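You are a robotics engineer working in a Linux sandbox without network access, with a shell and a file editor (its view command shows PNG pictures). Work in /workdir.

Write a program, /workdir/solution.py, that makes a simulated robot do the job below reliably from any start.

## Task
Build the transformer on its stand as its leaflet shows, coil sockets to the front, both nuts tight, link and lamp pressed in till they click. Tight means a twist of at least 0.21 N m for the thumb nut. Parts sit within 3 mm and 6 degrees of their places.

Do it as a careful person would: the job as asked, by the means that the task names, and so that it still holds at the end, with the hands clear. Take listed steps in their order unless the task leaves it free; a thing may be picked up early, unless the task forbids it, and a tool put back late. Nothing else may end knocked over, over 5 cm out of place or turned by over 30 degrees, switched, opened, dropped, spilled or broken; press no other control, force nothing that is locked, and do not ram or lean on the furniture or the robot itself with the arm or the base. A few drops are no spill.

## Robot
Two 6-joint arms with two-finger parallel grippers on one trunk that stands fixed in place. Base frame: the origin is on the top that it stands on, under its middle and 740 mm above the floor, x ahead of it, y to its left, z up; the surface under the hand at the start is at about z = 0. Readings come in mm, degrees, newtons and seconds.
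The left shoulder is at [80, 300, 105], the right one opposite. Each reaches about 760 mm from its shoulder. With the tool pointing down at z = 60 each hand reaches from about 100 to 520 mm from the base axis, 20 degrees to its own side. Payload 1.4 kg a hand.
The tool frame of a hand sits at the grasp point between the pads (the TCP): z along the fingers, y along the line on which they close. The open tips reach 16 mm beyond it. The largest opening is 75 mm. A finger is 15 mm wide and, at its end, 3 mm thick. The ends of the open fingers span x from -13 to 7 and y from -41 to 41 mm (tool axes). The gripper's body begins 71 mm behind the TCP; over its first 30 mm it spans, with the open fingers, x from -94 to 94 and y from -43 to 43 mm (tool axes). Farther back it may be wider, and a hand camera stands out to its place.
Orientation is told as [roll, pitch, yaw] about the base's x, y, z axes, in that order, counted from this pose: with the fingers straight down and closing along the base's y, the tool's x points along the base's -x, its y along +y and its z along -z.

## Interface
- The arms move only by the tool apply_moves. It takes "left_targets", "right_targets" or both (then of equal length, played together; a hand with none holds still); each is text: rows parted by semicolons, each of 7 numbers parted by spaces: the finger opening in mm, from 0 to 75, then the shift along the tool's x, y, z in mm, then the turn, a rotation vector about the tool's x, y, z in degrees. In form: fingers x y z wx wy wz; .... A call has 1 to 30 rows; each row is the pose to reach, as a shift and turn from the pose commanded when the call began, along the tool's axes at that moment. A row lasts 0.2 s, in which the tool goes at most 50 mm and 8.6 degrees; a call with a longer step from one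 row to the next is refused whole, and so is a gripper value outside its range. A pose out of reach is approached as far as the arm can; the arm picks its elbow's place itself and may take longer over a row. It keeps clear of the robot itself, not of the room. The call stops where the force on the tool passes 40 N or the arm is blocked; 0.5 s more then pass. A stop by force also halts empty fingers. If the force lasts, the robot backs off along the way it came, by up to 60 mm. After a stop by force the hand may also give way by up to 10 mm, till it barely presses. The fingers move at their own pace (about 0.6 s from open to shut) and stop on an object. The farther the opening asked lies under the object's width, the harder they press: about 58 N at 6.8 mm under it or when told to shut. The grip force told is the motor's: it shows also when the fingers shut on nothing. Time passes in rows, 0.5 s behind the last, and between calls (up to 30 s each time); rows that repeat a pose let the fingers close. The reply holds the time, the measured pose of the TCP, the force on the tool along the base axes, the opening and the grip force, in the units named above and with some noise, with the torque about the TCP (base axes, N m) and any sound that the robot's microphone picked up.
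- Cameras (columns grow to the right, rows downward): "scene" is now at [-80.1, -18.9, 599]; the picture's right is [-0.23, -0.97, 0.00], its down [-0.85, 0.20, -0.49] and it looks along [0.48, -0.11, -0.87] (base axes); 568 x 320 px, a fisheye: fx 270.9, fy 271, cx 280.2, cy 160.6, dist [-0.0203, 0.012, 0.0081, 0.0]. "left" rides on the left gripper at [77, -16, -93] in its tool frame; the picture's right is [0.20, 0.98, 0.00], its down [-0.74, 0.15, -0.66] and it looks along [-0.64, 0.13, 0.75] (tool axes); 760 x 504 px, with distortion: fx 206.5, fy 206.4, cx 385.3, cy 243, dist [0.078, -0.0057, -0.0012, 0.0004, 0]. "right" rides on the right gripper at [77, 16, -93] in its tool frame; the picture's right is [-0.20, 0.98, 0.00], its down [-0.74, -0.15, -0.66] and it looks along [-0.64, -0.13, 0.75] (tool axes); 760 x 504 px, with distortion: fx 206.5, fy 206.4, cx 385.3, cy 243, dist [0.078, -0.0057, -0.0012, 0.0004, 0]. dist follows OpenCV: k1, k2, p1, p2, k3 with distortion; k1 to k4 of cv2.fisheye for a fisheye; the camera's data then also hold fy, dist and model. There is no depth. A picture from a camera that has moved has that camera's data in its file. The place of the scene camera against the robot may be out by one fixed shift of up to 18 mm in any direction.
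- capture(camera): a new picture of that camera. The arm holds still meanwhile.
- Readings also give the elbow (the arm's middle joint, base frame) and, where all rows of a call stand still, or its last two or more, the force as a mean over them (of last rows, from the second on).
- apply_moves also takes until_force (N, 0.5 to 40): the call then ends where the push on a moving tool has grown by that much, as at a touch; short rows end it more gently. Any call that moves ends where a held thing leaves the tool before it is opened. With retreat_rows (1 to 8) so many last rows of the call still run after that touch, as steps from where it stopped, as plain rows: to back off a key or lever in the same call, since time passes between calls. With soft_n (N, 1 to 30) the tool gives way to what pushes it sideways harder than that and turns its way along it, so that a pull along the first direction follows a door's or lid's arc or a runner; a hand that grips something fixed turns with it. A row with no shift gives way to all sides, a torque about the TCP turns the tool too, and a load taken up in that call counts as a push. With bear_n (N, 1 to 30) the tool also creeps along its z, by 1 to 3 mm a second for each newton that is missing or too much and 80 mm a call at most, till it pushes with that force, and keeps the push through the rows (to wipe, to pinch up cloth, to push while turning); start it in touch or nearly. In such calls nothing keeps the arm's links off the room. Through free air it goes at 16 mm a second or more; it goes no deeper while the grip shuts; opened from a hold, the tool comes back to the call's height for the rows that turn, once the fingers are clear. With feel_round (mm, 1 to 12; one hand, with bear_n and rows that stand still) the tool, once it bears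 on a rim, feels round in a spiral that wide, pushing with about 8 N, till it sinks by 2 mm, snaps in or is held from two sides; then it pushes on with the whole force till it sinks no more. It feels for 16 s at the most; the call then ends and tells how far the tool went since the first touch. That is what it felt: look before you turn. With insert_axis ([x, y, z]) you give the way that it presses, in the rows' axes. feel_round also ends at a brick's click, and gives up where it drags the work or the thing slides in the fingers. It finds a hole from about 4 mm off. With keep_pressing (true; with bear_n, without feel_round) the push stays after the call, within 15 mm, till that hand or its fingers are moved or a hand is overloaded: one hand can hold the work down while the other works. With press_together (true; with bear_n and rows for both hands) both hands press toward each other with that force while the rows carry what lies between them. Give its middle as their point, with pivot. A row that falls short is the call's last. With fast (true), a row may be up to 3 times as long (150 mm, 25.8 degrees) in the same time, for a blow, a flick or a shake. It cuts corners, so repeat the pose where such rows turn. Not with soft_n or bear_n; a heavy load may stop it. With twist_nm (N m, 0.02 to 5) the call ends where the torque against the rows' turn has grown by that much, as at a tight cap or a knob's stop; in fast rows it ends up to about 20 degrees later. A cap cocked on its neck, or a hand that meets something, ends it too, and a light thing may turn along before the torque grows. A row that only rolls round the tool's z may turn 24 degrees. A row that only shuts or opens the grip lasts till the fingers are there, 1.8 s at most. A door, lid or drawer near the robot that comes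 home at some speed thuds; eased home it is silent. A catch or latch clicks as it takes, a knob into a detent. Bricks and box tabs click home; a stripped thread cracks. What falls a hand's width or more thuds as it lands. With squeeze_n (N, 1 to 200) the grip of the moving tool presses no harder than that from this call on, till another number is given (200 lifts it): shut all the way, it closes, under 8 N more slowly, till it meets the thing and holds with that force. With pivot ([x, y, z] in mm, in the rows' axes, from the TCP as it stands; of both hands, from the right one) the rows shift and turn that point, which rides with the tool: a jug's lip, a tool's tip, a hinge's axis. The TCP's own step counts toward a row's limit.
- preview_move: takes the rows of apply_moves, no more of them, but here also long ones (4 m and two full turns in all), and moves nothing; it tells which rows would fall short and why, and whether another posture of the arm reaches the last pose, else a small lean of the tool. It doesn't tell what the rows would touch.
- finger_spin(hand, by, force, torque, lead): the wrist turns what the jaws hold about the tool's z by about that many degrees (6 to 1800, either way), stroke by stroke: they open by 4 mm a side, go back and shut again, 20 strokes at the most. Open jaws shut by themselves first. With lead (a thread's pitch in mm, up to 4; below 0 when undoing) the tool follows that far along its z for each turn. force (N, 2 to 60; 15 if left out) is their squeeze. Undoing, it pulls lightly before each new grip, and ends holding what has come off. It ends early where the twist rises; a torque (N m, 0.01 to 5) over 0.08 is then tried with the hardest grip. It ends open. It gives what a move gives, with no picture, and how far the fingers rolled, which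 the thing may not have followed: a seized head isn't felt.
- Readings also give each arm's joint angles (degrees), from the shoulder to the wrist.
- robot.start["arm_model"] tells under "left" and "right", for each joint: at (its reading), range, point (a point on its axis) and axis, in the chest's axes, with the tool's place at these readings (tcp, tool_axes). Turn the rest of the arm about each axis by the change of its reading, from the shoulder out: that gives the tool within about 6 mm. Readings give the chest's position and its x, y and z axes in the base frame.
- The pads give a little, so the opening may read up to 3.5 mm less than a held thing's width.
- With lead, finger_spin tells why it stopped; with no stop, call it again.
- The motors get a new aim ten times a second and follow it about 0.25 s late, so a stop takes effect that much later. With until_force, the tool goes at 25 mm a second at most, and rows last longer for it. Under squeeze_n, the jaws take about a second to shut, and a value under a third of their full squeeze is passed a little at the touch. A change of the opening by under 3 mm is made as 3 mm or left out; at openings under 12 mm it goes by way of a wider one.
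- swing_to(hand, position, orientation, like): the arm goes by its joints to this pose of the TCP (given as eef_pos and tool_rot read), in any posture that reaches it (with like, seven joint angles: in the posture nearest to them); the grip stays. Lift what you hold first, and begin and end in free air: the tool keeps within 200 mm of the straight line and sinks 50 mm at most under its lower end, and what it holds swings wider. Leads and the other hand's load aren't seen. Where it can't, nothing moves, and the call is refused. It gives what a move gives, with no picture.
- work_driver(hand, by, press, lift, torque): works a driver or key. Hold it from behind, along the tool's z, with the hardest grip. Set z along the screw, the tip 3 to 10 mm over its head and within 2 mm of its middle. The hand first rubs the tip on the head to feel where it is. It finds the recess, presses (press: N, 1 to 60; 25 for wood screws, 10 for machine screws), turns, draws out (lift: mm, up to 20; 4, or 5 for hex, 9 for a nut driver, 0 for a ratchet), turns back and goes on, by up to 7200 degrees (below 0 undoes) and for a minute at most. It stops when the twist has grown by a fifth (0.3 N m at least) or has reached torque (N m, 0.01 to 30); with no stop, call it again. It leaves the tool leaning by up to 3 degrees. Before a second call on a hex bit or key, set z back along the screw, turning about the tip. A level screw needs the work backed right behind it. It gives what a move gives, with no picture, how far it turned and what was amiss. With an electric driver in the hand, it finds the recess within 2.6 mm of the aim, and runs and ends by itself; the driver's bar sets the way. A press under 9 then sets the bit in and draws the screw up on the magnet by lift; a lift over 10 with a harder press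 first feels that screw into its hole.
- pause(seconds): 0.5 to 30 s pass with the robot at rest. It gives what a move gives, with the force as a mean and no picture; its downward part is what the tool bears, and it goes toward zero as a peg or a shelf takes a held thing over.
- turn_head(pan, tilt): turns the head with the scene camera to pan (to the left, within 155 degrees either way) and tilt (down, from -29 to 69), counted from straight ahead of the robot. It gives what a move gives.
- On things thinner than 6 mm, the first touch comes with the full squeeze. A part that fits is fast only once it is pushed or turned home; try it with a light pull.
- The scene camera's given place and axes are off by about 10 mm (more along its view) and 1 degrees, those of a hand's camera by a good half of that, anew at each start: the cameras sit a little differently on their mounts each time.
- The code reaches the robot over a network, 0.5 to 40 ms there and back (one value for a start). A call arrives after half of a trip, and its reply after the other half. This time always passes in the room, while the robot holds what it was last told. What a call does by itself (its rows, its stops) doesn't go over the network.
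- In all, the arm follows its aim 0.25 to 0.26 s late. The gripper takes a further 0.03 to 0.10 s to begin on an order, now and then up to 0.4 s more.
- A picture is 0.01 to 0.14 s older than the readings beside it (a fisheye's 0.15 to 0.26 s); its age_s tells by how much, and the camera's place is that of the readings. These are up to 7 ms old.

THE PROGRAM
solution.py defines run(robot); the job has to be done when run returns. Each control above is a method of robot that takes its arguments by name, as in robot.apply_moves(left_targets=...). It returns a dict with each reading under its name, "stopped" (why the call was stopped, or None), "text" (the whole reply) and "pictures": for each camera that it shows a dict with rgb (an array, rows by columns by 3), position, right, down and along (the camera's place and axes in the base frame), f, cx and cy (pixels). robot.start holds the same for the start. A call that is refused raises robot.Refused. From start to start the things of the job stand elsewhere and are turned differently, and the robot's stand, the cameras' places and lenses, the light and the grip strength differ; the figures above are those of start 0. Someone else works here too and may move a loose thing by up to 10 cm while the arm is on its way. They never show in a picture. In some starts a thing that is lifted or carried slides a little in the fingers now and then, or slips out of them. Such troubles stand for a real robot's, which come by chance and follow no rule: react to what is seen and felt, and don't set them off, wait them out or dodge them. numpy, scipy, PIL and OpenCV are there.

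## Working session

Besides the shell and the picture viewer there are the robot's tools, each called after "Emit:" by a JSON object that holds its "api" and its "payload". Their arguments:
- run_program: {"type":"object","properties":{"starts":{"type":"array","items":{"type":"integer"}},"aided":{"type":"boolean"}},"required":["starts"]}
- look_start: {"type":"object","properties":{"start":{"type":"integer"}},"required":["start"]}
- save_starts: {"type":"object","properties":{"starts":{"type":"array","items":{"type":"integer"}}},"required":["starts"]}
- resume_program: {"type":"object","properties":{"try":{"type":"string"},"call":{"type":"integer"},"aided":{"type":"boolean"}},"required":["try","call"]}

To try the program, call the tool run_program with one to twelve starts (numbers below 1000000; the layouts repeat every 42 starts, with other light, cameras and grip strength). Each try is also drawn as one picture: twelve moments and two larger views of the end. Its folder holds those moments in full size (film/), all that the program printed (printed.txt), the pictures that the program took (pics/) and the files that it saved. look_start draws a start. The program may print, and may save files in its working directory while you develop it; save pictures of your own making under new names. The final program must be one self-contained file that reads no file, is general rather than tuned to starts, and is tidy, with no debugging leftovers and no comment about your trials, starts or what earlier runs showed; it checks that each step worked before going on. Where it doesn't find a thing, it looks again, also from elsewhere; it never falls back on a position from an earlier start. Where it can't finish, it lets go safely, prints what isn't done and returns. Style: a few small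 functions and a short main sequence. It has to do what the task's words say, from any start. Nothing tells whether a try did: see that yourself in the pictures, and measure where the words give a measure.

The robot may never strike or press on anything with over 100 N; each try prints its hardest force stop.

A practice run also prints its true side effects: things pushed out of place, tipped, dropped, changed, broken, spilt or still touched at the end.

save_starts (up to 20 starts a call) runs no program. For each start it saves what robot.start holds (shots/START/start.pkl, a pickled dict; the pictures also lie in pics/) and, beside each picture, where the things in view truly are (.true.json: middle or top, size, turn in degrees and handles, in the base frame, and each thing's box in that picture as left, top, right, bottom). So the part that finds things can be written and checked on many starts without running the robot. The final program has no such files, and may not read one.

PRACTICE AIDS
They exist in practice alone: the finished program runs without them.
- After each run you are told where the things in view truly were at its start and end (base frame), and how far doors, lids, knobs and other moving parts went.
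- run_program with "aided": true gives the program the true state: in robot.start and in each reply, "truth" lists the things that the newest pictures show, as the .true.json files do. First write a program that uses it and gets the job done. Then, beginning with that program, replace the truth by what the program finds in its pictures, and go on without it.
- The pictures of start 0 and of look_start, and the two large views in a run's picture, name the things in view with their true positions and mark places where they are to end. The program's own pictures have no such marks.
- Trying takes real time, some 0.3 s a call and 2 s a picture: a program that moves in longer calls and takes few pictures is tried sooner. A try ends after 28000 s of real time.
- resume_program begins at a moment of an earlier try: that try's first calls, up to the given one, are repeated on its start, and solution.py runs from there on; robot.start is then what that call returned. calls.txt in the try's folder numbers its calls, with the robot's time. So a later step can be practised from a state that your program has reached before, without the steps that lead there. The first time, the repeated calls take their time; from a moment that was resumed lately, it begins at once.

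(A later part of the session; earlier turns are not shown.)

```bash
cd /workdir; cat src/f_arm* src/g_things*
```

```text
# ---------------------------------------------------------------- an arm and its camera

class Calibration:
    """Where the hand truly is for given joint readings, learned from pictures of the stand.

    Its numbers: the base's displacement (6), joint offsets (6), the camera's displacement on its mount (6), sag (6).
    """
    MEAN = np.r_[np.zeros(18), 0, .05, .05, .5, .5, 0]
    SIGMA = np.r_[20, 20, 5, .8, .8, 1.5, .6, .6, .6, 2.5, 2.5, 2.5, 5.5, 5.5, 5.5, .5, .5, .5, .001, .05, .1, .25, .25, .001]
    NOISE = spread(.3, .3, .3, .08, .08, .08)

    def __init__(self, side, mount):
        self.side, self.given_mount, self.sightings = side, mount, []
        self.numbers, self.covariance = self.MEAN, spread(*self.SIGMA)

    def base(self, numbers):
        return pose(SHOULDER[self.side]) @ twist(numbers[:6]) @ pose(-SHOULDER[self.side])

    def bend(self, q, numbers):
        return numbers[6:12] + numbers[18:] * own_weight(self.side, q)

    def mount(self):
        return self.given_mount @ twist(self.numbers[12:18])

    def tool(self, q, numbers=None):
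        numbers = self.numbers if numbers is None else numbers
        return self.base(numbers) @ forward(self.side, q + self.bend(q, numbers))

    def camera(self, q, numbers=None):
        numbers = self.numbers if numbers is None else numbers
        return self.tool(q, numbers) @ self.given_mount @ twist(numbers[12:18])

    def joints(self, T):
        q = backward(self.side, inv(self.base(self.numbers)) @ T)
        return q - self.bend(q - self.bend(q, self.numbers), self.numbers)

    def doubt(self, q):
        """Covariance of the camera's pose."""
        back = inv(self.camera(q))
        J = np.stack([untwist(back @ self.camera(q, self.numbers + step)) / .01 for step in .01 * np.eye(24)], -1)
        return J @ self.covariance @ np.swapaxes(J, -1, -2) + self.NOISE

    def learn(self, q, camera, information):
        weight = np.linalg.cholesky(inv(inv(information + 1e-4 * np.eye(6)) + self.NOISE)).T
        self.sightings.append((q, inv(camera), weight))
        qs, backs, weights = (np.array(column) for column in zip(*self.sightings))

        def misses(numbers):
            miss = (weights @ untwist(backs @ self.camera(qs, numbers))[..., None]).ravel()
            return np.r_[miss / (1 + (miss / 3) ** 2) ** .25, (numbers - self.MEAN) / self.SIGMA]
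        solved = least_squares(misses, self.numbers, x_scale=self.SIGMA, max_nfev=12)
        self.numbers, self.covariance = solved.x, inv(solved.jac.T @ solved.jac)


FRICTION_LAG = np.array([.2, .4, .33, .25, .28, .27])
GEAR_PLAY = np.array([.14, 0, 0, 0, 0, 0])
SOFTNESS = np.array([.68, .68, .68, 5.7, 5.7, 5.7])
OPEN = 75.
PALM_SHAPE = Shape([("iron", box((-100, 12), pm(62), (-100, -60)))])


class Arm:
    """Moves by joint angles. The joints trail their command, so it leads them by their friction, their load and a learned sag."""

    def __init__(self, robot, side):
        self.robot, self.side = robot, side
        self.q, self.way, self.sag, self.fix = np.zeros(6), np.zeros(6), np.zeros(6), EYE
        self.opening, self.held, self.grip, self.plan = OPEN, None, None, None
        self.load, self.lever, self.clicked = 0., np.zeros(3), False
        self.read(robot.start)
        self.aim, self.command = self.q, forward(side, self.q)
        self.model = Calibration(side, inv(self.command) @ given_pose(robot.start["pictures"][side]))

    def read(self, reply):
        rotation = Rotation.from_euler("xyz", reply[self.side + "_tool_rot"], degrees=True).as_matrix()
        motors = backward(self.side, pose(reply[self.side + "_eef_pos"], rotation) @ DOWN)
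        self.q = np.where(abs(motors - self.q) > 1, motors - GEAR_PLAY * self.way, self.q.clip(motors - GEAR_PLAY, motors + GEAR_PLAY))
        self.width, self.reply = reply[self.side + "_width"], reply
        self.clicked = self.clicked or "click" in reply.get("text", "").partition("heard")[2]

    def tool(self):
        return self.fix @ self.model.tool(self.q)

    def joints(self, T):
        return self.model.joints(inv(self.fix) @ T)

    def lead(self, q):
        bearing = SOFTNESS * joint_torques(self.side, q, [(5, apply(TOOL, self.lever[None])[0], (0, 0, self.load))])
        return self.sag + (FRICTION_LAG + GEAR_PLAY) * self.way + bearing

    def send(self, aims, **options):
        text = ";".join(" ".join(f"{v:.3f}" for v in (self.opening, *row)) for row in untwist(inv(self.command) @ aims))
        self.read(self.robot.apply_moves(**{self.side + "_targets": text}, **options))
        self.command = aims[-1]
        return self.reply["stopped"] or ("out of reach" if "as far as the arm can" in self.reply["text"] else None)

    def go(self, path, free=True, fade=False, **options):
        """Run through joint angles, a row each. In free air, what is left of the error is learned."""
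        moving = np.ptp(np.vstack([self.aim, path]), axis=0) > .04
        for part in np.array_split(path, -(-len(path) // 30)):
            rows = []
            for q in part:
                self.way, self.aim = moving * np.where(abs(q - self.aim) > .004, np.sign(q - self.aim), self.way), q
                self.sag = self.sag * (1 - .1 * fade)
                rows.append(q + self.lead(q))
            stop = self.send(forward(self.side, np.array(rows)), **options)
            note("move", self, part[-1], rows[-1], options)
            if stop:
                self.way, self.aim, self.sag, self.load = np.zeros(6), self.q, np.zeros(6), max(self.load, 0)
                self.command = forward(self.side, self.q + self.lead(self.q))
                raise Failed(f"the {self.side} arm was stopped: {stop}")
        if free:
            self.sag, self.aim = self.sag + .8 * (self.aim - self.q), self.q

    def fingers(self, opening, squeeze=200):
        self.opening = opening
        self.send(self.command[None], squeeze_n=squeeze)
        note("move", self, self.aim, self.aim, {})

    def bear(self, load):
        """Change, by and by, the upward force that the hand is to exert."""
        before, self.load = self.lead(self.aim) + self.aim, load
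        after = self.lead(self.aim) + self.aim
        self.send(forward(self.side, np.linspace(before, after, int(abs(after - before).max() / 2) + 2)[1:]))

    def line(self, goal, step=6.):
        """Rows along the straight way to a tool pose."""
        start = self.fix @ self.model.tool(self.aim)
        far, turned = apart(start, goal)
        shares = np.linspace(0, 1, int(max(far / step, turned / 4)) + 2)[1:]
        return self.joints(start @ twist(np.outer(shares, untwist(inv(start) @ goal))))

    def settle(self, goal, play=1., points=np.array([[0, 0, 10.]])):
        """Steer onto a tool pose until these points of the tool's frame are within play of their places."""
        for k in range(10):
            self.go(self.line(goal))
            miss = apply(self.tool(), points) - apply(goal, points)
            if norm(miss * [1, 1, .5], axis=1).max() < play * (1 + k / 10):
                break
            if k and norm(miss, axis=1).max() > 6:
                raise Failed(f"something is in the {self.side} hand's way")
        note("settle", k, miss.ravel())

    def rise(self, height):
        """Go straight up, as far as the joints let it."""
        path = self.line(above(self.tool(), height), 8)
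        path = path[np.cumprod(joint_room(self.side, path) > min(1.5, joint_room(self.side, self.aim) - .1)) > 0]
        if len(path):
            self.go(path)

    def holds(self):
        return -4.5 < self.width - self.plan.hold.width < 3

    def paced(self, corners, speed=30.):
        """Rows along straight lines in joint space, which start and end gently."""
        fine = np.vstack([np.linspace(a, b, 20, endpoint=False) for a, b in zip([self.aim] + list(corners), corners)] + [corners[-1]])
        tools = forward(self.side, fine)
        far, turned = apart(tools[:-1], tools[1:])
        length = np.r_[0, np.cumsum(np.maximum(far / speed, np.maximum(turned, abs(np.diff(fine, axis=0)).max(1)) / 6) + 1e-9)]
        n = int(length[-1]) + 3
        steps = np.minimum(np.minimum(np.arange(1, n + 1), np.arange(n, 0, -1)), 2.5)
        at = np.cumsum(steps) / steps.sum() * length[-1]
        return np.stack([np.interp(at, length, column) for column in fine.T], 1)

    def camera(self):
        return self.tool() @ self.model.mount()

    def capture(self):
        view = View(self.robot.capture(camera=self.side)["pictures"][self.side], self.camera(), self.riders())
        view.joints = self.q
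        return view

    def locate(self, view, fixed, others, doubt, rounds):
        """Tell from the fixed things in a picture where the camera was. Returns whether that worked."""
        fit = align(view, [(shape, inv(view.pose) @ T) for shape, T in fixed], view.pose, doubt, others, rounds)
        view.fit = fit
        if fit.share < (.54 if rounds == 3 else .42) or fit.support < 60 * rounds:
            return False
        view.pose = view.pose @ inv(fit.pose) @ view.pose
        if not self.held:
            self.model.learn(view.joints, view.pose, fit.information / 2)
        self.fix = view.pose @ inv(self.model.camera(view.joints))
        return True

    def calibrate(self, views, stand):
        """Go over the first pictures again, now that all of them tell roughly where each was taken."""
        for _ in range(2):
            for view in views:
                view.pose = self.model.camera(view.joints)
            self.model.sightings = []
            views = [view for view in views if self.locate(view, [(STAND, stand)], [], spread(5, 5, 5, 1, 1, 1), 2)]
        for view in views:
            view.pose = self.model.camera(view.joints)
        self.fix = EYE
        return views

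    def riders(self):
        hand = inv(self.model.mount())
        return [(FINGER_SHAPE, hand @ np.diag([1, s, 1, 1]) @ shift(y=self.width / 2)) for s in pm(1)] + [(PALM_SHAPE, hand)]

    def see_grip(self, view):
        """Measure how the held thing lies in the fingers."""
        tool, shape = view.pose @ inv(self.model.mount()), self.held.shape
        fit = align(view, [(shape, inv(self.grip))], tool, spread(1.2, .6, 1.2, 1, 2, 1))
        if fit.share < .5:
            slid = align(view, [(shape, inv(self.grip))], tool, spread(5, .6, 5, 1, 9, 1), rounds=3)
            fit = slid if slid.share > fit.share + .05 else fit
        before = self.grip
        if fit.share > .3:
            self.grip = self.grip @ inv(fit.pose) @ tool
        note("grip", round(fit.share, 2), untwist(inv(self.grip) @ before))
        view.add_rider(shape, inv(view.pose) @ tool @ inv(self.grip))

    def body(self):
        points = hand_points(self.width if self.held else self.opening)
        return np.vstack([points, apply(inv(self.grip), np.vstack(self.held.shape.skins))]) if self.held else points

    def route(self, goal, terrain):
        """The corners of a clear way to the goal: straight if it can be, else over raised postures."""
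        body, routes, best = self.body()[::2], [[goal]], (np.inf, None)
        for tries in (60, 200, 400):
            for _ in range(tries):
                rise = RNG.uniform(0, 90, 2) * RNG.integers(2, size=2)
                ends = self.model.joints(above(self.model.tool(np.array([self.aim, goal])), rise))
                lift = RNG.normal([0, -1, 0, 0, 0, 0], [.2, .3, .5, .5, .1, .1], (2, 6)) * RNG.uniform(0, 35, (2, 1))
                high = np.clip(np.linspace(*ends, 101)[[RNG.integers(30), -1 - RNG.integers(30)]] + lift, *LIMITS[self.side] + [[6], [-6]])
                if joint_room(self.side, ends).min() > 1.5:
                    routes.append([ends[0], *high, ends[1], goal])
            for length, corners in sorted(((abs(np.diff([self.aim] + r, axis=0)).max(1).sum(), r) for r in routes), key=lambda r: r[0]):
                if length / 8 < best[0]:
                    points = apply(self.model.tool(self.paced(corners, 9.)), body)
                    penalty = terrain.penalty(points) + 3 * (points[..., Z].min(1) < 50)
                    penalty[np.cumprod(penalty >= 1000) > 0] = 100
                    best = min(best, (length / 8 + penalty.sum() + 1e4 * (penalty.max() >= 1000), corners), key=lambda b: b[0])
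            if best[0] < 1e4:
                return best[1]
        raise Failed(f"the {self.side} arm has no clear way")

    def travel(self, goal, terrain):
        corners = self.route(goal, terrain)
        self.go(np.vstack([self.paced(corners), goal]), fade=True)
        self.fix = EYE


# ---------------------------------------------------------------- the things of the job

PAD = np.array([(x, 0, z) for x in np.arange(-19.5, 7) for z in np.arange(-19.5, 16) if x > .9 * z - 20])


class Hold:
    """Grips (tool poses on a shape) for pinches given as (centre, closing axis); the slighter a grip, the more it costs."""

    def __init__(self, shape, rests, width, pinches, clearance=10, cost=0):
        self.width, self.opening, self.hand = width, width + clearance, np.float32(hand_points(width + clearance))
        across = {X: turn(Z, 90), Y: EYE, Z: turn(X, 90)}
        ways = turn(Y, np.arange(0, 360, 7.5))[:, None, None] @ turn(Z, [[0], [180]]) @ shift(z=-np.array([0, 4, 8, 10.5, 12.5, 14.5, 17]))
        grips = np.vstack([shift(*centre) @ across[axis] @ ways.reshape(-1, 4, 4) for centre, axis in pinches])
        near = hand_points(width + 4)[::2]
        grips = grips[[shape.depth(apply(T, near)).min() > .9 for T in grips]]
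        touch = np.array([shape.depth(apply(T, PAD + [0, width / 2 - .8, 0])) < 0 for T in grips])
        centres = touch @ PAD / (touch.sum(1, keepdims=True) + 1e-9)
        firm = (touch * norm(PAD - centres[:, None], axis=-1)).sum(1) ** (1 / 3)
        lever = abs(apply(grips, centres[:, None])[:, 0] - shape.middle)[:, Y] * abs(grips[:, X, Y])
        clear = np.any([apply(rest @ grips, near[::2])[..., Z].min(1) > .8 for rest in rests], 0)
        keep = clear & (firm > .42 * firm.max())
        self.grips, self.costs = grips[keep], (cost + 25 * (1 - firm / firm.max()) + (lever / 8) ** 2)[keep]


class Thing:
    """A part goes to its place on its mate; it comes down over the last entry mm and must fit at span mm to either side.

    Its rests are the attitudes in which it can be found, the usual one first. It looks the same after each of its turns.
    """

    def __init__(self, name, shape, rests=UPRIGHT, mate=None, place=EYE, entry=0., span=0., holds=(), turns=(0, 180), mass=0.):
        self.name, self.shape, self.mate, self.place, self.entry, self.span = name, shape, mate, place, entry, span
        self.rests, self.turns, self.mass = [above(resting(shape, rest), rest[Z, 3]) for rest in rests], turn(Z, turns), mass
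        self.holds = [Hold(shape, [rest @ T for rest in self.rests for T in self.turns[:2]], *hold) for hold in holds]
        self.pose, self.last_seen, self.seated = None, None, False

    def target(self):
        return (self.mate.pose if self.mate.seated else self.mate.target()) @ self.place


def parts_list(stand):
    """The parts in the order of the leaflet."""
    core = Thing("core", CORE, UPRIGHT + ON_FACE[:1], stand, shift(z=15.5), 5.5, 30, [(20, [((0, LEG_Y, 60), Y), ((0, 0, 10), X)])], mass=.55)
    red, blue = (Thing(colour + " coil", coil_shape(colour), UPRIGHT + ON_END + ON_FACE[:1] + UPSIDE_DOWN, core, shift(0, y, 20), 50, 14, [(48, [((0, 0, 42), X), ((0, 0, 42), Y)])], [0], .22)
                 for colour, y in (("red", LEG_Y), ("blue", -LEG_Y)))
    yoke = Thing("yoke", YOKE, UPRIGHT, core, shift(z=70), 0, 20, [(20, [((0, 0, 10), X)])], mass=.27)
    bar = Thing("clamp bar", BAR, UPRIGHT, stand, shift(z=105.5), 28.5, POST_Y, [(24, [((0, y, 6), X) for y in (0, 30, 55)])], mass=.13)
    nuts = [Thing(side + " nut", NUT, UPRIGHT, stand, shift(0, y, 117.5), 16.5, 0, [(30, [((0, 0, 7.5), Y)])], range(0, 360, 15), .05)
            for side, y in (("left", POST_Y), ("right", -POST_Y))]
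    link = Thing("link", LINK, ON_FACE[:1] + [shift(z=5.5)], red, shift(SOCKET_X, 0, SOCKET_TOP - 15), 15, 9.5,
                 [(30, [((0, 0, 26), Y)]), (30, [((0, 0, 26), Y)], 6, 15), (21, [((5, y, 25.5), Z) for y in (-10, -4, -2, 0, 2, 4, 10)], 8, 15)])
    lamp = Thing("lamp", LAMP, ON_FACE[:1], blue, shift(SOCKET_X, 0, SOCKET_TOP - 13.2), 13.2, 9.5,
                 [(30, [((0, 0, 22.5), Y)]), (30, [((0, 0, 22.5), Y)], 6, 15), (18.3, [((6, y, 22.35), Z) for y in (-13, -10, 10, 13)], 8, 15)])
    return [core, red, blue, yoke, bar, *nuts, link, lamp]
```

```bash
cd /workdir; cat src/h_cell* src/i_plan*
```

```text
# ---------------------------------------------------------------- the bench and what is known about it

class Cell:
    """What is known about the bench, and the arms that work on it."""

    def __init__(self, robot):
        self.robot, self.stand, self.holder = robot, Thing("stand", STAND), Thing("holder", HOLDER)
        self.parts = parts_list(self.stand)
        self.things = [self.stand, self.holder] + self.parts
        self.arms = {side: Arm(robot, side) for side in ("right", "left")}
        self.ground, self.bench = robot_ground(dict.fromkeys(self.arms, EYE)), {}
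        self.litter = self.bare = np.zeros(MAP_SIZE, np.uint8)

    def find_stand(self):
        picture = self.robot.start["pictures"]["scene"]
        for pan in (-15, -45, 20, None):
            view = View(picture, given_pose(picture))
            view.table = bench_colour(view)
            rating, T = search([view], STAND, UPRIGHT, [], np.array([330, 0]), (200, 500), self.ground, np.arange(-45, 46, 5), 8)
            if rating > .2:
                self.stand.pose, self.stand.seated = shift(*T[:2, 3]) @ turn(Z, untwist(T)[5]), True
                self.ground = np.maximum(self.ground, boards(self.litter + 1, T[X, 3] + 170) - 40)
                return
            if pan is not None:
                self.robot.turn_head(pan=pan, tilt=58)
                picture = self.robot.capture(camera="scene")["pictures"]["scene"]
        raise Failed("the stand is nowhere in sight")

    def known(self, *left_out, seated=(True, False)):
        return [(t.shape, t.pose) for t in self.things if t.pose is not None and t not in left_out and t.seated in seated]

    def terrain(self, *left_out, floor=0, turn_of=None):
        """The obstacles as they are, or as they will be when a certain part has its turn."""
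        due = [t for t in self.parts[:self.parts.index(turn_of)] if not t.seated] if turn_of else []
        return Terrain(np.maximum(self.ground, floor), self.known(*left_out, *due) + [(t.shape, t.target()) for t in due], self.litter)

    def look(self, arm, rounds=1):
        """A picture from the hand, which also tells where the hand is and how it holds what it holds."""
        view = arm.capture()
        view.table = self.bench[arm.side] = self.bench[arm.side] if arm.side in self.bench else bench_colour(view)
        if arm.held:
            arm.see_grip(view)
        doubt = arm.model.doubt(arm.q) * (6 if arm.held else 2 * rounds)
        if len(arm.model.sightings) < 2:
            view.pose, doubt = onto_green(view, self.stand.pose, doubt / 3), doubt / 12
        view.located = arm.locate(view, self.known(seated=[True]), self.known(seated=[False]), doubt, rounds)
        if not view.located:
            view.pose = arm.camera()
        note("look", arm, view)
        return view

    def track(self, view, thing, slide):
        """Measure anew where a thing is that is known to within so many mm and degrees. Returns whether it was there."""
        others, shape = self.known(thing), thing.shape
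        fit = align(view, [(shape, EYE)], thing.pose, level_spread(thing.pose, slide, slide, slide / 3, 25 / shape.reach), others)
        alike = likeness([view], shape, fit.pose, others)[0]
        note("track", thing.name, round(fit.share, 2), round(fit.support), round(alike, 2), untwist(inv(thing.pose) @ fit.pose))
        if fit.share > .35 and alike > .1:
            thing.pose = fit.pose
        return thing.pose is fit.pose

    def check(self, arm, thing, slide):
        """Look at a thing that should be near the hand, and give it up as lost if it isn't."""
        if not self.track(self.look(arm), thing, slide):
            thing.last_seen, thing.pose = thing.pose, None
            raise Failed(f"the {thing.name} is not where it was")

    def viewpoints(self, arm, target, terrain, lowest=150):
        """Many raised postures that face the target, with their cameras' poses."""
        bearing = np.degrees(np.arctan2(*(target - SHOULDER[arm.side])[1::-1]))
        q = RNG.uniform([bearing - 50, -45, 35, -40, -30, -105], [bearing + 50, 45, 130, 10, 30, 105], (6000, 6))
        q[:, 3] += 180 - q[:, 1] - q[:, 2]
        tools = arm.model.tool(q)
        keep = np.flatnonzero((joint_room(arm.side, q) > 6) & (abs(tools[:, Z, 3] - lowest - 55) < 55) & (tools[:, X, 3] > 110))[:500]
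        keep = keep[terrain.penalty(apply(above(tools[keep], -15), hand_points(OPEN)[::4])) == 0]
        return q[keep], tools[keep] @ arm.model.mount()

    def sight(self, arm, cameras, points, near=300):
        """How well each camera pose would show each point, from 0 to 1."""
        local = apply(inv(cameras), points)
        shown = View(self.robot.start["pictures"][arm.side], EYE, arm.riders()).shows(local)[1]
        return shown * np.minimum(1, near ** 2 * cameras[:, None, Z, 3] / norm(local, axis=-1) ** 3)

    def area(self):
        return self.stand.pose[:3, 3] - [30, 0, 0], (290, 400)

    def survey(self, arm, count):
        """Look at the stand and the bench round it from postures that also teach the most about the arm."""
        terrain = self.terrain(floor=90)
        q, cameras = self.viewpoints(arm, self.stand.pose[:3, 3], terrain)
        cells = Chart(*self.area(), 30, 0).points.reshape(-1, 3)
        stand, bench = (self.sight(arm, cameras, points) for points in (apply(self.stand.pose, STAND.corners), cells))
        stand = stand.mean(1) ** .5 * (stand > 0).mean(1) ** 3
        unseen, views = np.ones(len(cells)), []
        while len(views) < count + 6 and sum(view.located for view in views) < count:
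            lesson = np.linalg.slogdet(arm.model.doubt(q) / Calibration.NOISE.diagonal())[1] if views else 30
            gain = (lesson + 4) * stand + 50 * (bench * unseen).mean(1) * bool(views) - abs(q - arm.q).max(1) / 60
            best = gain.argmax()
            self.move(arm, q[best], terrain)
            views.append(self.look(arm, 3))
            unseen, stand[best] = unseen * (1 - .8 * bench[best]), 0
        views = arm.calibrate(views, self.stand.pose)
        if len(views) < 4:
            arm.model = Calibration(arm.side, arm.model.given_mount)
            raise Failed(f"the {arm.side} hand's camera does not find the stand")
        return views

    def peek(self, points, weights):
        """A picture from the posture, of either arm, that shows the weighted points best."""
        terrain, options = self.terrain(floor=75), []
        for arm in self.arms.values():
            q, cameras = self.viewpoints(arm, weights @ points / weights.sum(), terrain, 110)
            gain = self.sight(arm, cameras, points, 150) @ weights * RNG.uniform(.6, 1, len(q))
            options += [(gain.max(), arm, q[gain.argmax()])] if len(q) else []
        _, arm, q = max(options, key=lambda option: option[0])
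        self.move(arm, q, terrain)
        return self.look(arm)

    def find(self, thing, rests, views, centre, half, tries=8):
        """Search the pictures for a thing, and take more of them while it isn't clearly seen. Returns whether it was found."""
        cells, examined = Chart(centre, half, 25, 0).points.reshape(-1, 3), []
        cells = cells[(self.ground.ravel()[cells_of(cells)] == 0) & (cells[:, X] > 30)]
        for attempt in range(tries):
            rating, T = search(views, thing.shape, rests, self.known(), centre, half, self.ground) if views else (0, None)
            looks = 0 if T is None else sum(norm(T[:3, 3] - place) < 30 for place in examined)
            note("find", thing.name, round(rating, 2), None if T is None else T[:3, 3], looks)
            if rating > SURE - .08 * min(looks, 2):
                thing.pose = T
                return True
            if rating > .1 and looks < 2:
                examined.append(T[:3, 3])
                views.append(self.peek(apply(T, thing.shape.corners), np.ones(len(thing.shape.corners))))
            else:
                unseen = np.prod([1 - .8 * view.clearness(cells, self.known()) for view in views] + [np.ones(len(cells))], 0)
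                views.append(self.peek(cells, unseen ** 2))
        return False

    def find_again(self, thing):
        views = []
        if not any(self.find(thing, thing.rests, views, *area) for area in ((thing.last_seen[:3, 3], 140, 4), self.area())):
            raise Failed(f"the {thing.name} is nowhere in sight")

    def map_ground(self, views):
        bases = {"left": EYE, "right": EYE, **{side: arm.model.base(arm.model.numbers) for side, arm in self.arms.items()}}
        cluttered, self.bare = clutter(views, self.known())
        self.ground = np.maximum(robot_ground(bases), boards(cluttered, self.stand.pose[X, 3] + 150))
        self.litter = cv2.dilate(cv2.morphologyEx(cluttered, cv2.MORPH_OPEN, disc(8)), disc(6))

    def park(self, arm, terrain):
        goal = np.array([60. if arm.side == "left" else -60, -10, 85, 78, 0, 0])
        if abs(arm.q - goal).max() > 5:
            arm.travel(goal, terrain)

    def move(self, arm, q, terrain):
        for other in self.arms.values():
            if other is not arm:
                self.park(other, terrain)
        arm.travel(q, terrain)

    def travel(self, arm, tool):
        self.move(arm, arm.model.joints(tool), self.terrain())


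# ---------------------------------------------------------------- choosing a hand and a grip

LIFT, STANDOFF, STROKE, EASY = 45., 12., 80., 60.
LEANS = shift(z=10) @ turn(X, [0, -10, 10]) @ shift(z=-10)
Plan = namedtuple("Plan", "cost arm hold grip lean pose direct")


def effort(arm, hold, stages, grips, terrain):
    """Cost of holding a thing through each series of poses (rows; the last pose is in free air) by each grip (columns)."""
    tools = stages[:, None] @ grips[:, None]
    cost = np.where(tools[:, :, 0, Z, Z] < -.15, 10 * (1 + tools[:, :, 0, Z, Z]), np.inf)
    ok = np.isfinite(cost)
    room = joint_room(arm.side, arm.model.joints(tools[ok])).min(-1)
    cost[ok] += np.where(room > 2, 25 * np.exp(-room.clip(0) / 8), np.inf)
    ok = np.isfinite(cost)
    cost[ok] += np.concatenate([terrain.penalty(apply(np.float32(part[:, :-1]), hold.hand)).max(-1, initial=0)
                                for part in np.array_split(tools[ok], 1 + ok.sum() // 100)])
    return np.where(cost < 1000, cost, np.inf)


def lifted(poses):
    return np.stack([poses, above(poses, 25), above(poses, LIFT)], 1)


def arrival(thing):
    """The poses that a thing goes through at its place."""
    target = thing.target()
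    stages = target @ turn(Z, [0, -STROKE / 2, -STROKE] if thing.shape is NUT else [0])
    if thing.shape is NUT:
        stages = np.vstack([stages, above(stages, 9)])
    return np.vstack([stages, [above(target, thing.entry + STANDOFF)]]) @ thing.turns[:, None]


def free_spots(cell, thing, count=200):
    """Poses in which the thing could be put down on a bare part of the bench."""
    n, rests = 20 * count, thing.rests[:1] if abs(thing.last_seen[Z, :3] @ thing.rests[0][Z, :3]) > .9 > -thing.last_seen[Z, Z] else thing.rests
    places = RNG.uniform((140, -420), (450, 200), (n, 2))
    spots = shift(*places.T) @ turn(Z, RNG.uniform(0, 360, n)) @ RNG.choice(rests, n) @ RNG.choice(thing.turns, n)
    points = apply(above(spots, 1.1), np.vstack(thing.shape.skins)[::3])
    bare = cell.bare.ravel()[cells_of(points)].mean(1) > .9
    return spots[bare & (cell.terrain(thing).penalty(points) == 0) & (points[..., Z].min(1) < 5)][:count]


def via(arm, hold, spots, costs, terrain):
    """For each spot, the cost and number of the best grip there, given the grips' costs elsewhere."""
    good = np.argsort(costs)[:40]
    total = effort(arm, hold, lifted(spots), hold.grips[good], terrain) + costs[good]
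    return total.min(1), good[total.argmin(1)]


def onward(cell, thing, spots):
    """For each spot, what it will cost to take the thing from there to its place."""
    terrain, hold = cell.terrain(thing, turn_of=thing), thing.holds[0]
    return np.min([via(arm, hold, spots, effort(arm, hold, arrival(thing), hold.grips, terrain).min(0) + hold.costs, terrain)[0]
                   for arm in cell.arms.values()], 0)


def plan(cell, thing, terrain, direct=True):
    """The best way to pick a thing up, for its place or else for a spot from which it can be taken there by a new grip."""
    plans, picks, poses, thing.last_seen = [], [], thing.pose @ thing.turns, thing.pose
    for arm, hold in product(cell.arms.values(), thing.holds):
        cost = np.vstack([effort(arm, hold, lifted(poses), hold.grips @ lean, terrain) + hold.costs + 20 * (k > 0) for k, lean in enumerate(LEANS)])
        picks.append((arm, hold, cost.min(0), *np.divmod(cost.argmin(0), len(poses))))
    for arm, hold, cost, lean, first in picks if direct else []:
        put = effort(arm, hold, arrival(thing), hold.grips, terrain)
        k = (cost + put.min(0)).argmin()
        last = thing.turns[put[:, k].argmin()]
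        plans.append(Plan(cost[k] + put[:, k].min(), arm, hold, last @ hold.grips[k], LEANS[lean[k]], poses[first[k]] @ inv(last), True))
    if not any(p.cost < EASY for p in plans):
        spots = free_spots(cell, thing)
        rest = np.minimum(onward(cell, thing, spots), 500)
        for arm, hold, cost, lean, first in picks:
            cost, grips = via(arm, hold, spots, cost, terrain)
            best = (cost + rest).argmin()
            k = grips[best]
            plans.append(Plan(cost[best] + rest[best], arm, hold, hold.grips[k], LEANS[lean[k]], poses[first[k]], False))
    best = min(plans, key=lambda p: p.cost)
    note("plan", thing.name, best.cost.round(), best.arm.side, thing.holds.index(best.hold), best.grip[:3, 1:].T.ravel(), untwist(best.lean)[3], best.direct)
    return best
```

```bash
cd /workdir; cat src/j_skills* src/k_nuts* src/m_main*
```

```text
# ---------------------------------------------------------------- picking and placing

def pick(cell, thing, direct):
    """Take a thing up, finding it anew if it was lost. Returns the arm that holds it."""
    if thing.pose is None:
        cell.find_again(thing)
    way = plan(cell, thing, cell.terrain(thing), direct)
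    if not np.isfinite(way.cost):
        thing.pose = None
        raise Failed(f"no grip on the {thing.name} is within reach")
    arm, tool = way.arm, way.grip @ way.lean
    arm.plan, arm.opening, thing.pose = way, way.hold.opening, way.pose
    cell.travel(arm, above(thing.pose @ tool, LIFT))
    cell.check(arm, thing, 3)
    arm.settle(above(thing.pose @ tool, 24), 2)
    cell.check(arm, thing, 1.5)
    arm.settle(above(thing.pose @ tool, 1.5))
    arm.settle(thing.pose @ tool, .8)
    arm.grip = inv(thing.pose) @ arm.tool() @ inv(way.lean)
    arm.fingers(0)
    note("width", arm.width)
    if not arm.holds():
        raise Failed(f"the fingers missed the {thing.name}")
    arm.held, thing.pose = thing, None
    arm.load, arm.lever = 9.81 * thing.mass, apply(inv(arm.grip), thing.shape.middle[None])[0]
    arm.rise(max(LIFT, thing.entry + 6))
    cell.look(arm)
    return arm


def line_up(cell, arm, height):
    """Bring the held thing to that height over its place, as the camera sees it."""
    thing = arm.held
    for k in range(4):
        view = cell.look(arm)
        if thing.mate is not cell.stand and cell.track(view, thing.mate, .5):
            thing.mate.pose = levelled(thing.mate)
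        goal, ends = above(thing.target(), height) @ arm.grip, apply(inv(arm.grip), box([0], pm(thing.span), [0]))
        miss = apply(arm.tool(), ends) - apply(goal, ends)
        note("miss", miss.ravel())
        if k and norm(miss * [1, 1, .5], axis=1).max() < .5:
            return
        arm.settle(goal, .4 if k else 1.5, ends)
        if k and norm(miss, axis=1).max() < 3:
            return


def levelled(thing):
    """A seated thing's pose without the errors in height and tilt, which its support rules out."""
    return thing.target() @ twist(untwist(inv(thing.target()) @ thing.pose) * [1, 1, 0, 0, 0, 1])


def lower(arm, goal, rest=0., widest=5):
    """Go down till rest mm over the goal, circling with a light push wherever it sticks. Returns whether it got there."""
    radius, aim = 0, arm.tool()[Z, 3] - goal[Z, 3]
    while True:
        left = arm.tool()[Z, 3] - goal[Z, 3]
        note("lower", round(aim, 1), radius, (arm.tool() - goal)[:3, 3])
        if left < rest + 2.2 and aim < rest - 1:
            return True
        if left - aim < 3.5:
            aim = max(aim - 6, left - 6.5, rest - 2)
            arm.go(arm.line(above(goal, aim), 3), free=False)
        elif radius < widest:
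            radius, aim = radius + 1, left - 3
            arm.go(arm.joints(pose(ring(0, 0, radius + .5, aim, 8)) @ goal), free=False)
        else:
            return False


def let_go(arm):
    arm.aim, arm.way = arm.q, np.zeros(6)
    arm.bear(0.)
    arm.held.pose, arm.held = arm.tool() @ inv(arm.grip), None
    arm.fingers(arm.plan.hold.opening)


def put_down(cell, arm, useful=True):
    """Put the held thing on a free spot, if possible on one from which it is easy to take to its place."""
    thing, terrain = arm.held, cell.terrain()
    spots = free_spots(cell, thing, 400)
    cost = effort(arm, arm.plan.hold, lifted(above(spots, 2.5)), arm.grip[None], terrain)[:, 0]
    if not np.isfinite(cost).any():
        raise Failed(f"there is no room to put the {thing.name} down")
    spot = spots[(cost + np.minimum(onward(cell, thing, spots), 500)).argmin()]
    cell.travel(arm, above(spot, LIFT) @ arm.grip)
    cell.look(arm)
    arm.settle(above(spot, 8) @ arm.grip, 2)
    lower(arm, spot @ arm.grip, widest=0)
    let_go(arm)
    arm.rise(28)
    cell.check(arm, thing, 3)


def suits(cell, arm):
    """Whether the grip, as it has turned out, lets the held thing go to its place."""
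    cost = effort(arm, arm.plan.hold, above(arrival(arm.held), 1), arm.grip[None], cell.terrain())[:, 0]
    note("suits", cost.min())
    arm.grip = arm.held.turns[cost.argmin()] @ arm.grip
    return np.isfinite(cost.min())


def insert(cell, arm, rest=0.):
    """Carry the held thing to its place and lower it till rest mm over it."""
    thing = arm.held
    cell.travel(arm, above(thing.target(), thing.entry + STANDOFF) @ arm.grip)
    for attempt in range(5):
        line_up(cell, arm, thing.entry + 3)
        goal = thing.target() @ arm.grip
        if lower(arm, goal, rest) and (thing.entry or attempt > 2 or norm((arm.tool() - goal)[:2, 3]) < .9):
            note("inserted", thing.name, attempt)
            return
        arm.go(arm.line(above(goal, thing.entry + 5)))
    raise Failed(f"the {thing.name} does not go into its place")


def leave_seated(cell, arm):
    """Let go, back off and see that the thing sits where it belongs."""
    thing = arm.held
    let_go(arm)
    arm.rise(28)
    cell.check(arm, thing, 2)
    off = untwist(inv(thing.target()) @ thing.pose)
    note("seated", thing.name, off)
    if norm(off[:2]) > 1.9 or abs(off[Z]) > 2.5 or norm(off[3:]) > 3.5:
        raise Failed(f"the {thing.name} does not sit right")
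    thing.pose, thing.seated = levelled(thing), True


def set_in(cell, arm):
    insert(cell, arm)
    leave_seated(cell, arm)


def plug_in(cell, arm):
    plug, arm.clicked = arm.held, False
    insert(cell, arm, plug.entry - 6)
    checkpoint(cell, plug.name + "in")
    arm.lever = apply(inv(arm.grip), np.array([[0, 0, plug.entry]]))[0]
    arm.go(arm.line(plug.target() @ arm.grip, 3), free=False)
    for force in range(0, 34, 3):
        arm.bear(-force)
        note("!", force, untwist(inv(plug.target()) @ arm.tool() @ inv(arm.grip)), arm.reply[arm.side + "_contact_force"])
        if arm.clicked:
            break
    leave_seated(cell, arm)


# ---------------------------------------------------------------- the nuts

PITCH, THREAD = 1.25, 8.


def nut_height(cell, nut):
    """Look how high the nut is on its post."""
    view = cell.look(nut.arm)
    fit = align(view, [(NUT, EYE)], nut.pose, spread(.2, .2, 2, .1, .1, .1), cell.known(nut))
    note("gap", round(fit.share, 2), round(fit.pose[Z, 3] - nut.target()[Z, 3], 2))
    if fit.share < .38:
        raise Failed(f"the {nut.name} is not to be seen on its post")
    return fit.pose[Z, 3]


def put_on_post(cell, arm):
    """Leave the nut on its post, where it sinks to the start of the thread."""
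    nut = arm.held
    insert(cell, arm, THREAD)
    let_go(arm)
    nut.arm, nut.grip, nut.opening, nut.idle = arm, above(arm.grip, 1), arm.opening, 0.
    nut.pose = above(nut.target(), THREAD)
    arm.settle(nut.pose @ nut.grip)
    nut.bottom, nut.seated = nut_height(cell, nut) - THREAD, True


def reach_nut(cell, nut):
    arm, tool = nut.arm, nut.pose @ nut.grip
    if max(apart(arm.tool(), tool)) > 4:
        arm.opening = nut.opening
        cell.travel(arm, above(tool, 20))
        cell.look(arm)
        arm.settle(above(tool, 14), 2)
    arm.settle(tool)


def stroke(nut, limit=None):
    """Turn the nut clockwise, by small steps if there is a limit to the twist, and go back open. Returns the last twist felt."""
    arm, angle = nut.arm, 0

    def roll(goal):
        angles = np.linspace(angle, goal, int(abs(goal - angle) / 7.5) + 2)[1:]
        arm.go(arm.joints(nut.pose @ turn(Z, -angles) @ nut.grip), free=goal == 0)
        return goal
    arm.fingers(0, 200 if limit else 25)
    for goal in np.linspace(0, STROKE, 21 if limit else 2)[1:]:
        angle, felt = roll(goal), arm.reply[arm.side + "_ft_torque"][Z] - nut.idle
        note("stroke", angle, round(felt, 2), untwist(inv(nut.pose @ turn(Z, -angle)) @ arm.tool() @ inv(nut.grip)), arm.width)
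        if limit and felt > limit:
            break
    nut.pose = above(nut.pose, -PITCH * angle / 360)
    arm.fingers(nut.opening)
    roll(0)
    return felt


def run_down(cell, nut):
    """Spin the nut down to just over the bar, which one nut alone would lever off the yoke."""
    felt, fall = [], PITCH * STROKE / 360
    reach_nut(cell, nut)
    for _ in range(8):
        gap = nut_height(cell, nut) - nut.bottom
        nut.pose = above(nut.target(), gap)
        if gap < .4 + fall:
            nut.idle = np.median(felt or [.1])
            return nut.arm.rise(20)
        felt += [stroke(nut) for _ in range(min(12, int((gap - .4) / fall)))]
    raise Failed(f"the {nut.name} does not run down its post")


def tighten(cell, nut, limit):
    """Turn the nut till it takes that twist. Returns the degrees that it gave."""
    before = nut.pose[Z, 3]
    reach_nut(cell, nut)
    if not any(stroke(nut, limit) > limit for _ in range(8)):
        raise Failed(f"the {nut.name} does not get tight")
    nut.arm.rise(20)
    note("tight", nut.name, limit, round((before - nut.pose[Z, 3]) * 288))
    return (before - nut.pose[Z, 3]) * 360 / PITCH


# ---------------------------------------------------------------- the job

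def recover(cell):
    """After a mishap: note what was dropped, free the fingers of whatever isn't carried, and go up."""
    for arm in cell.arms.values():
        if arm.held and not arm.holds():
            arm.held.last_seen, arm.held = arm.tool() @ inv(arm.grip), None
        arm.aim, arm.way, arm.sag, arm.load = arm.q, np.zeros(6), np.zeros(6), 9.81 * arm.held.mass if arm.held else 0.
        if not arm.held and arm.opening == 0:
            arm.bear(0.)
            arm.fingers(min(OPEN, max(arm.width + 8, arm.plan.hold.opening)))
        if arm.tool()[Z, 3] < 150:
            arm.rise(max(30, arm.held.entry + 6 if arm.held else 0))


def persist(step, cell, *details, tries=6):
    """Carry out a step, and take it up again after each mishap."""
    for attempt in range(tries):
        try:
            if attempt:
                recover(cell)
            return step(cell, *details)
        except (Failed, cell.robot.Refused) as mishap:
            print(f"Mishap: {mishap}.")
            note("mishap", str(mishap)); checkpoint(cell, "mishap")
    raise Failed(f"gave up after {tries} tries")


def get_bearings(cell):
    """Find the stand, calibrate each arm that can work at it, find the parts and map the bench."""
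    cell.find_stand()
    views = []
    for side, arm in list(cell.arms.items()):
        if norm((cell.stand.pose[:3, 3] - SHOULDER[side])[:2]) < 590:
            views += persist(Cell.survey, cell, arm, 7, tries=3)
        else:
            cell.park(cell.arms.pop(side), cell.terrain(floor=75))
    cell.map_ground(views)
    cell.find(cell.holder, cell.holder.rests, views, *cell.area(), 3)
    for part in cell.parts:
        part.last_seen = cell.stand.pose
        cell.find(part, part.rests[:2 if part.shape is LINK else 1], views, *cell.area())
    cell.map_ground(views)


def carrier(cell, thing, direct):
    return next((arm for arm in cell.arms.values() if arm.held is thing), None) or pick(cell, thing, direct)


def bring_within_reach(cell, thing):
    """Move a part now if the transformer is going to be in the way of picking it up."""
    if thing.pose is not None:
        later = plan(cell, thing, cell.terrain(thing, turn_of=thing)).cost
        if later < 80 or plan(cell, thing, cell.terrain(thing), False).cost > later - 15:
            return
    put_down(cell, carrier(cell, thing, False))


def install(cell, thing):
    """Take a part to its place, by way of a free spot if it needs a new grip."""
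    for _ in range(4):
        arm = carrier(cell, thing, True)
        if arm.plan.direct and suits(cell, arm):
            return {NUT: put_on_post, LINK: plug_in, LAMP: plug_in}.get(thing.shape, set_in)(cell, arm)
        put_down(cell, arm)
    raise Failed(f"no grip on the {thing.name} suits its place")
```

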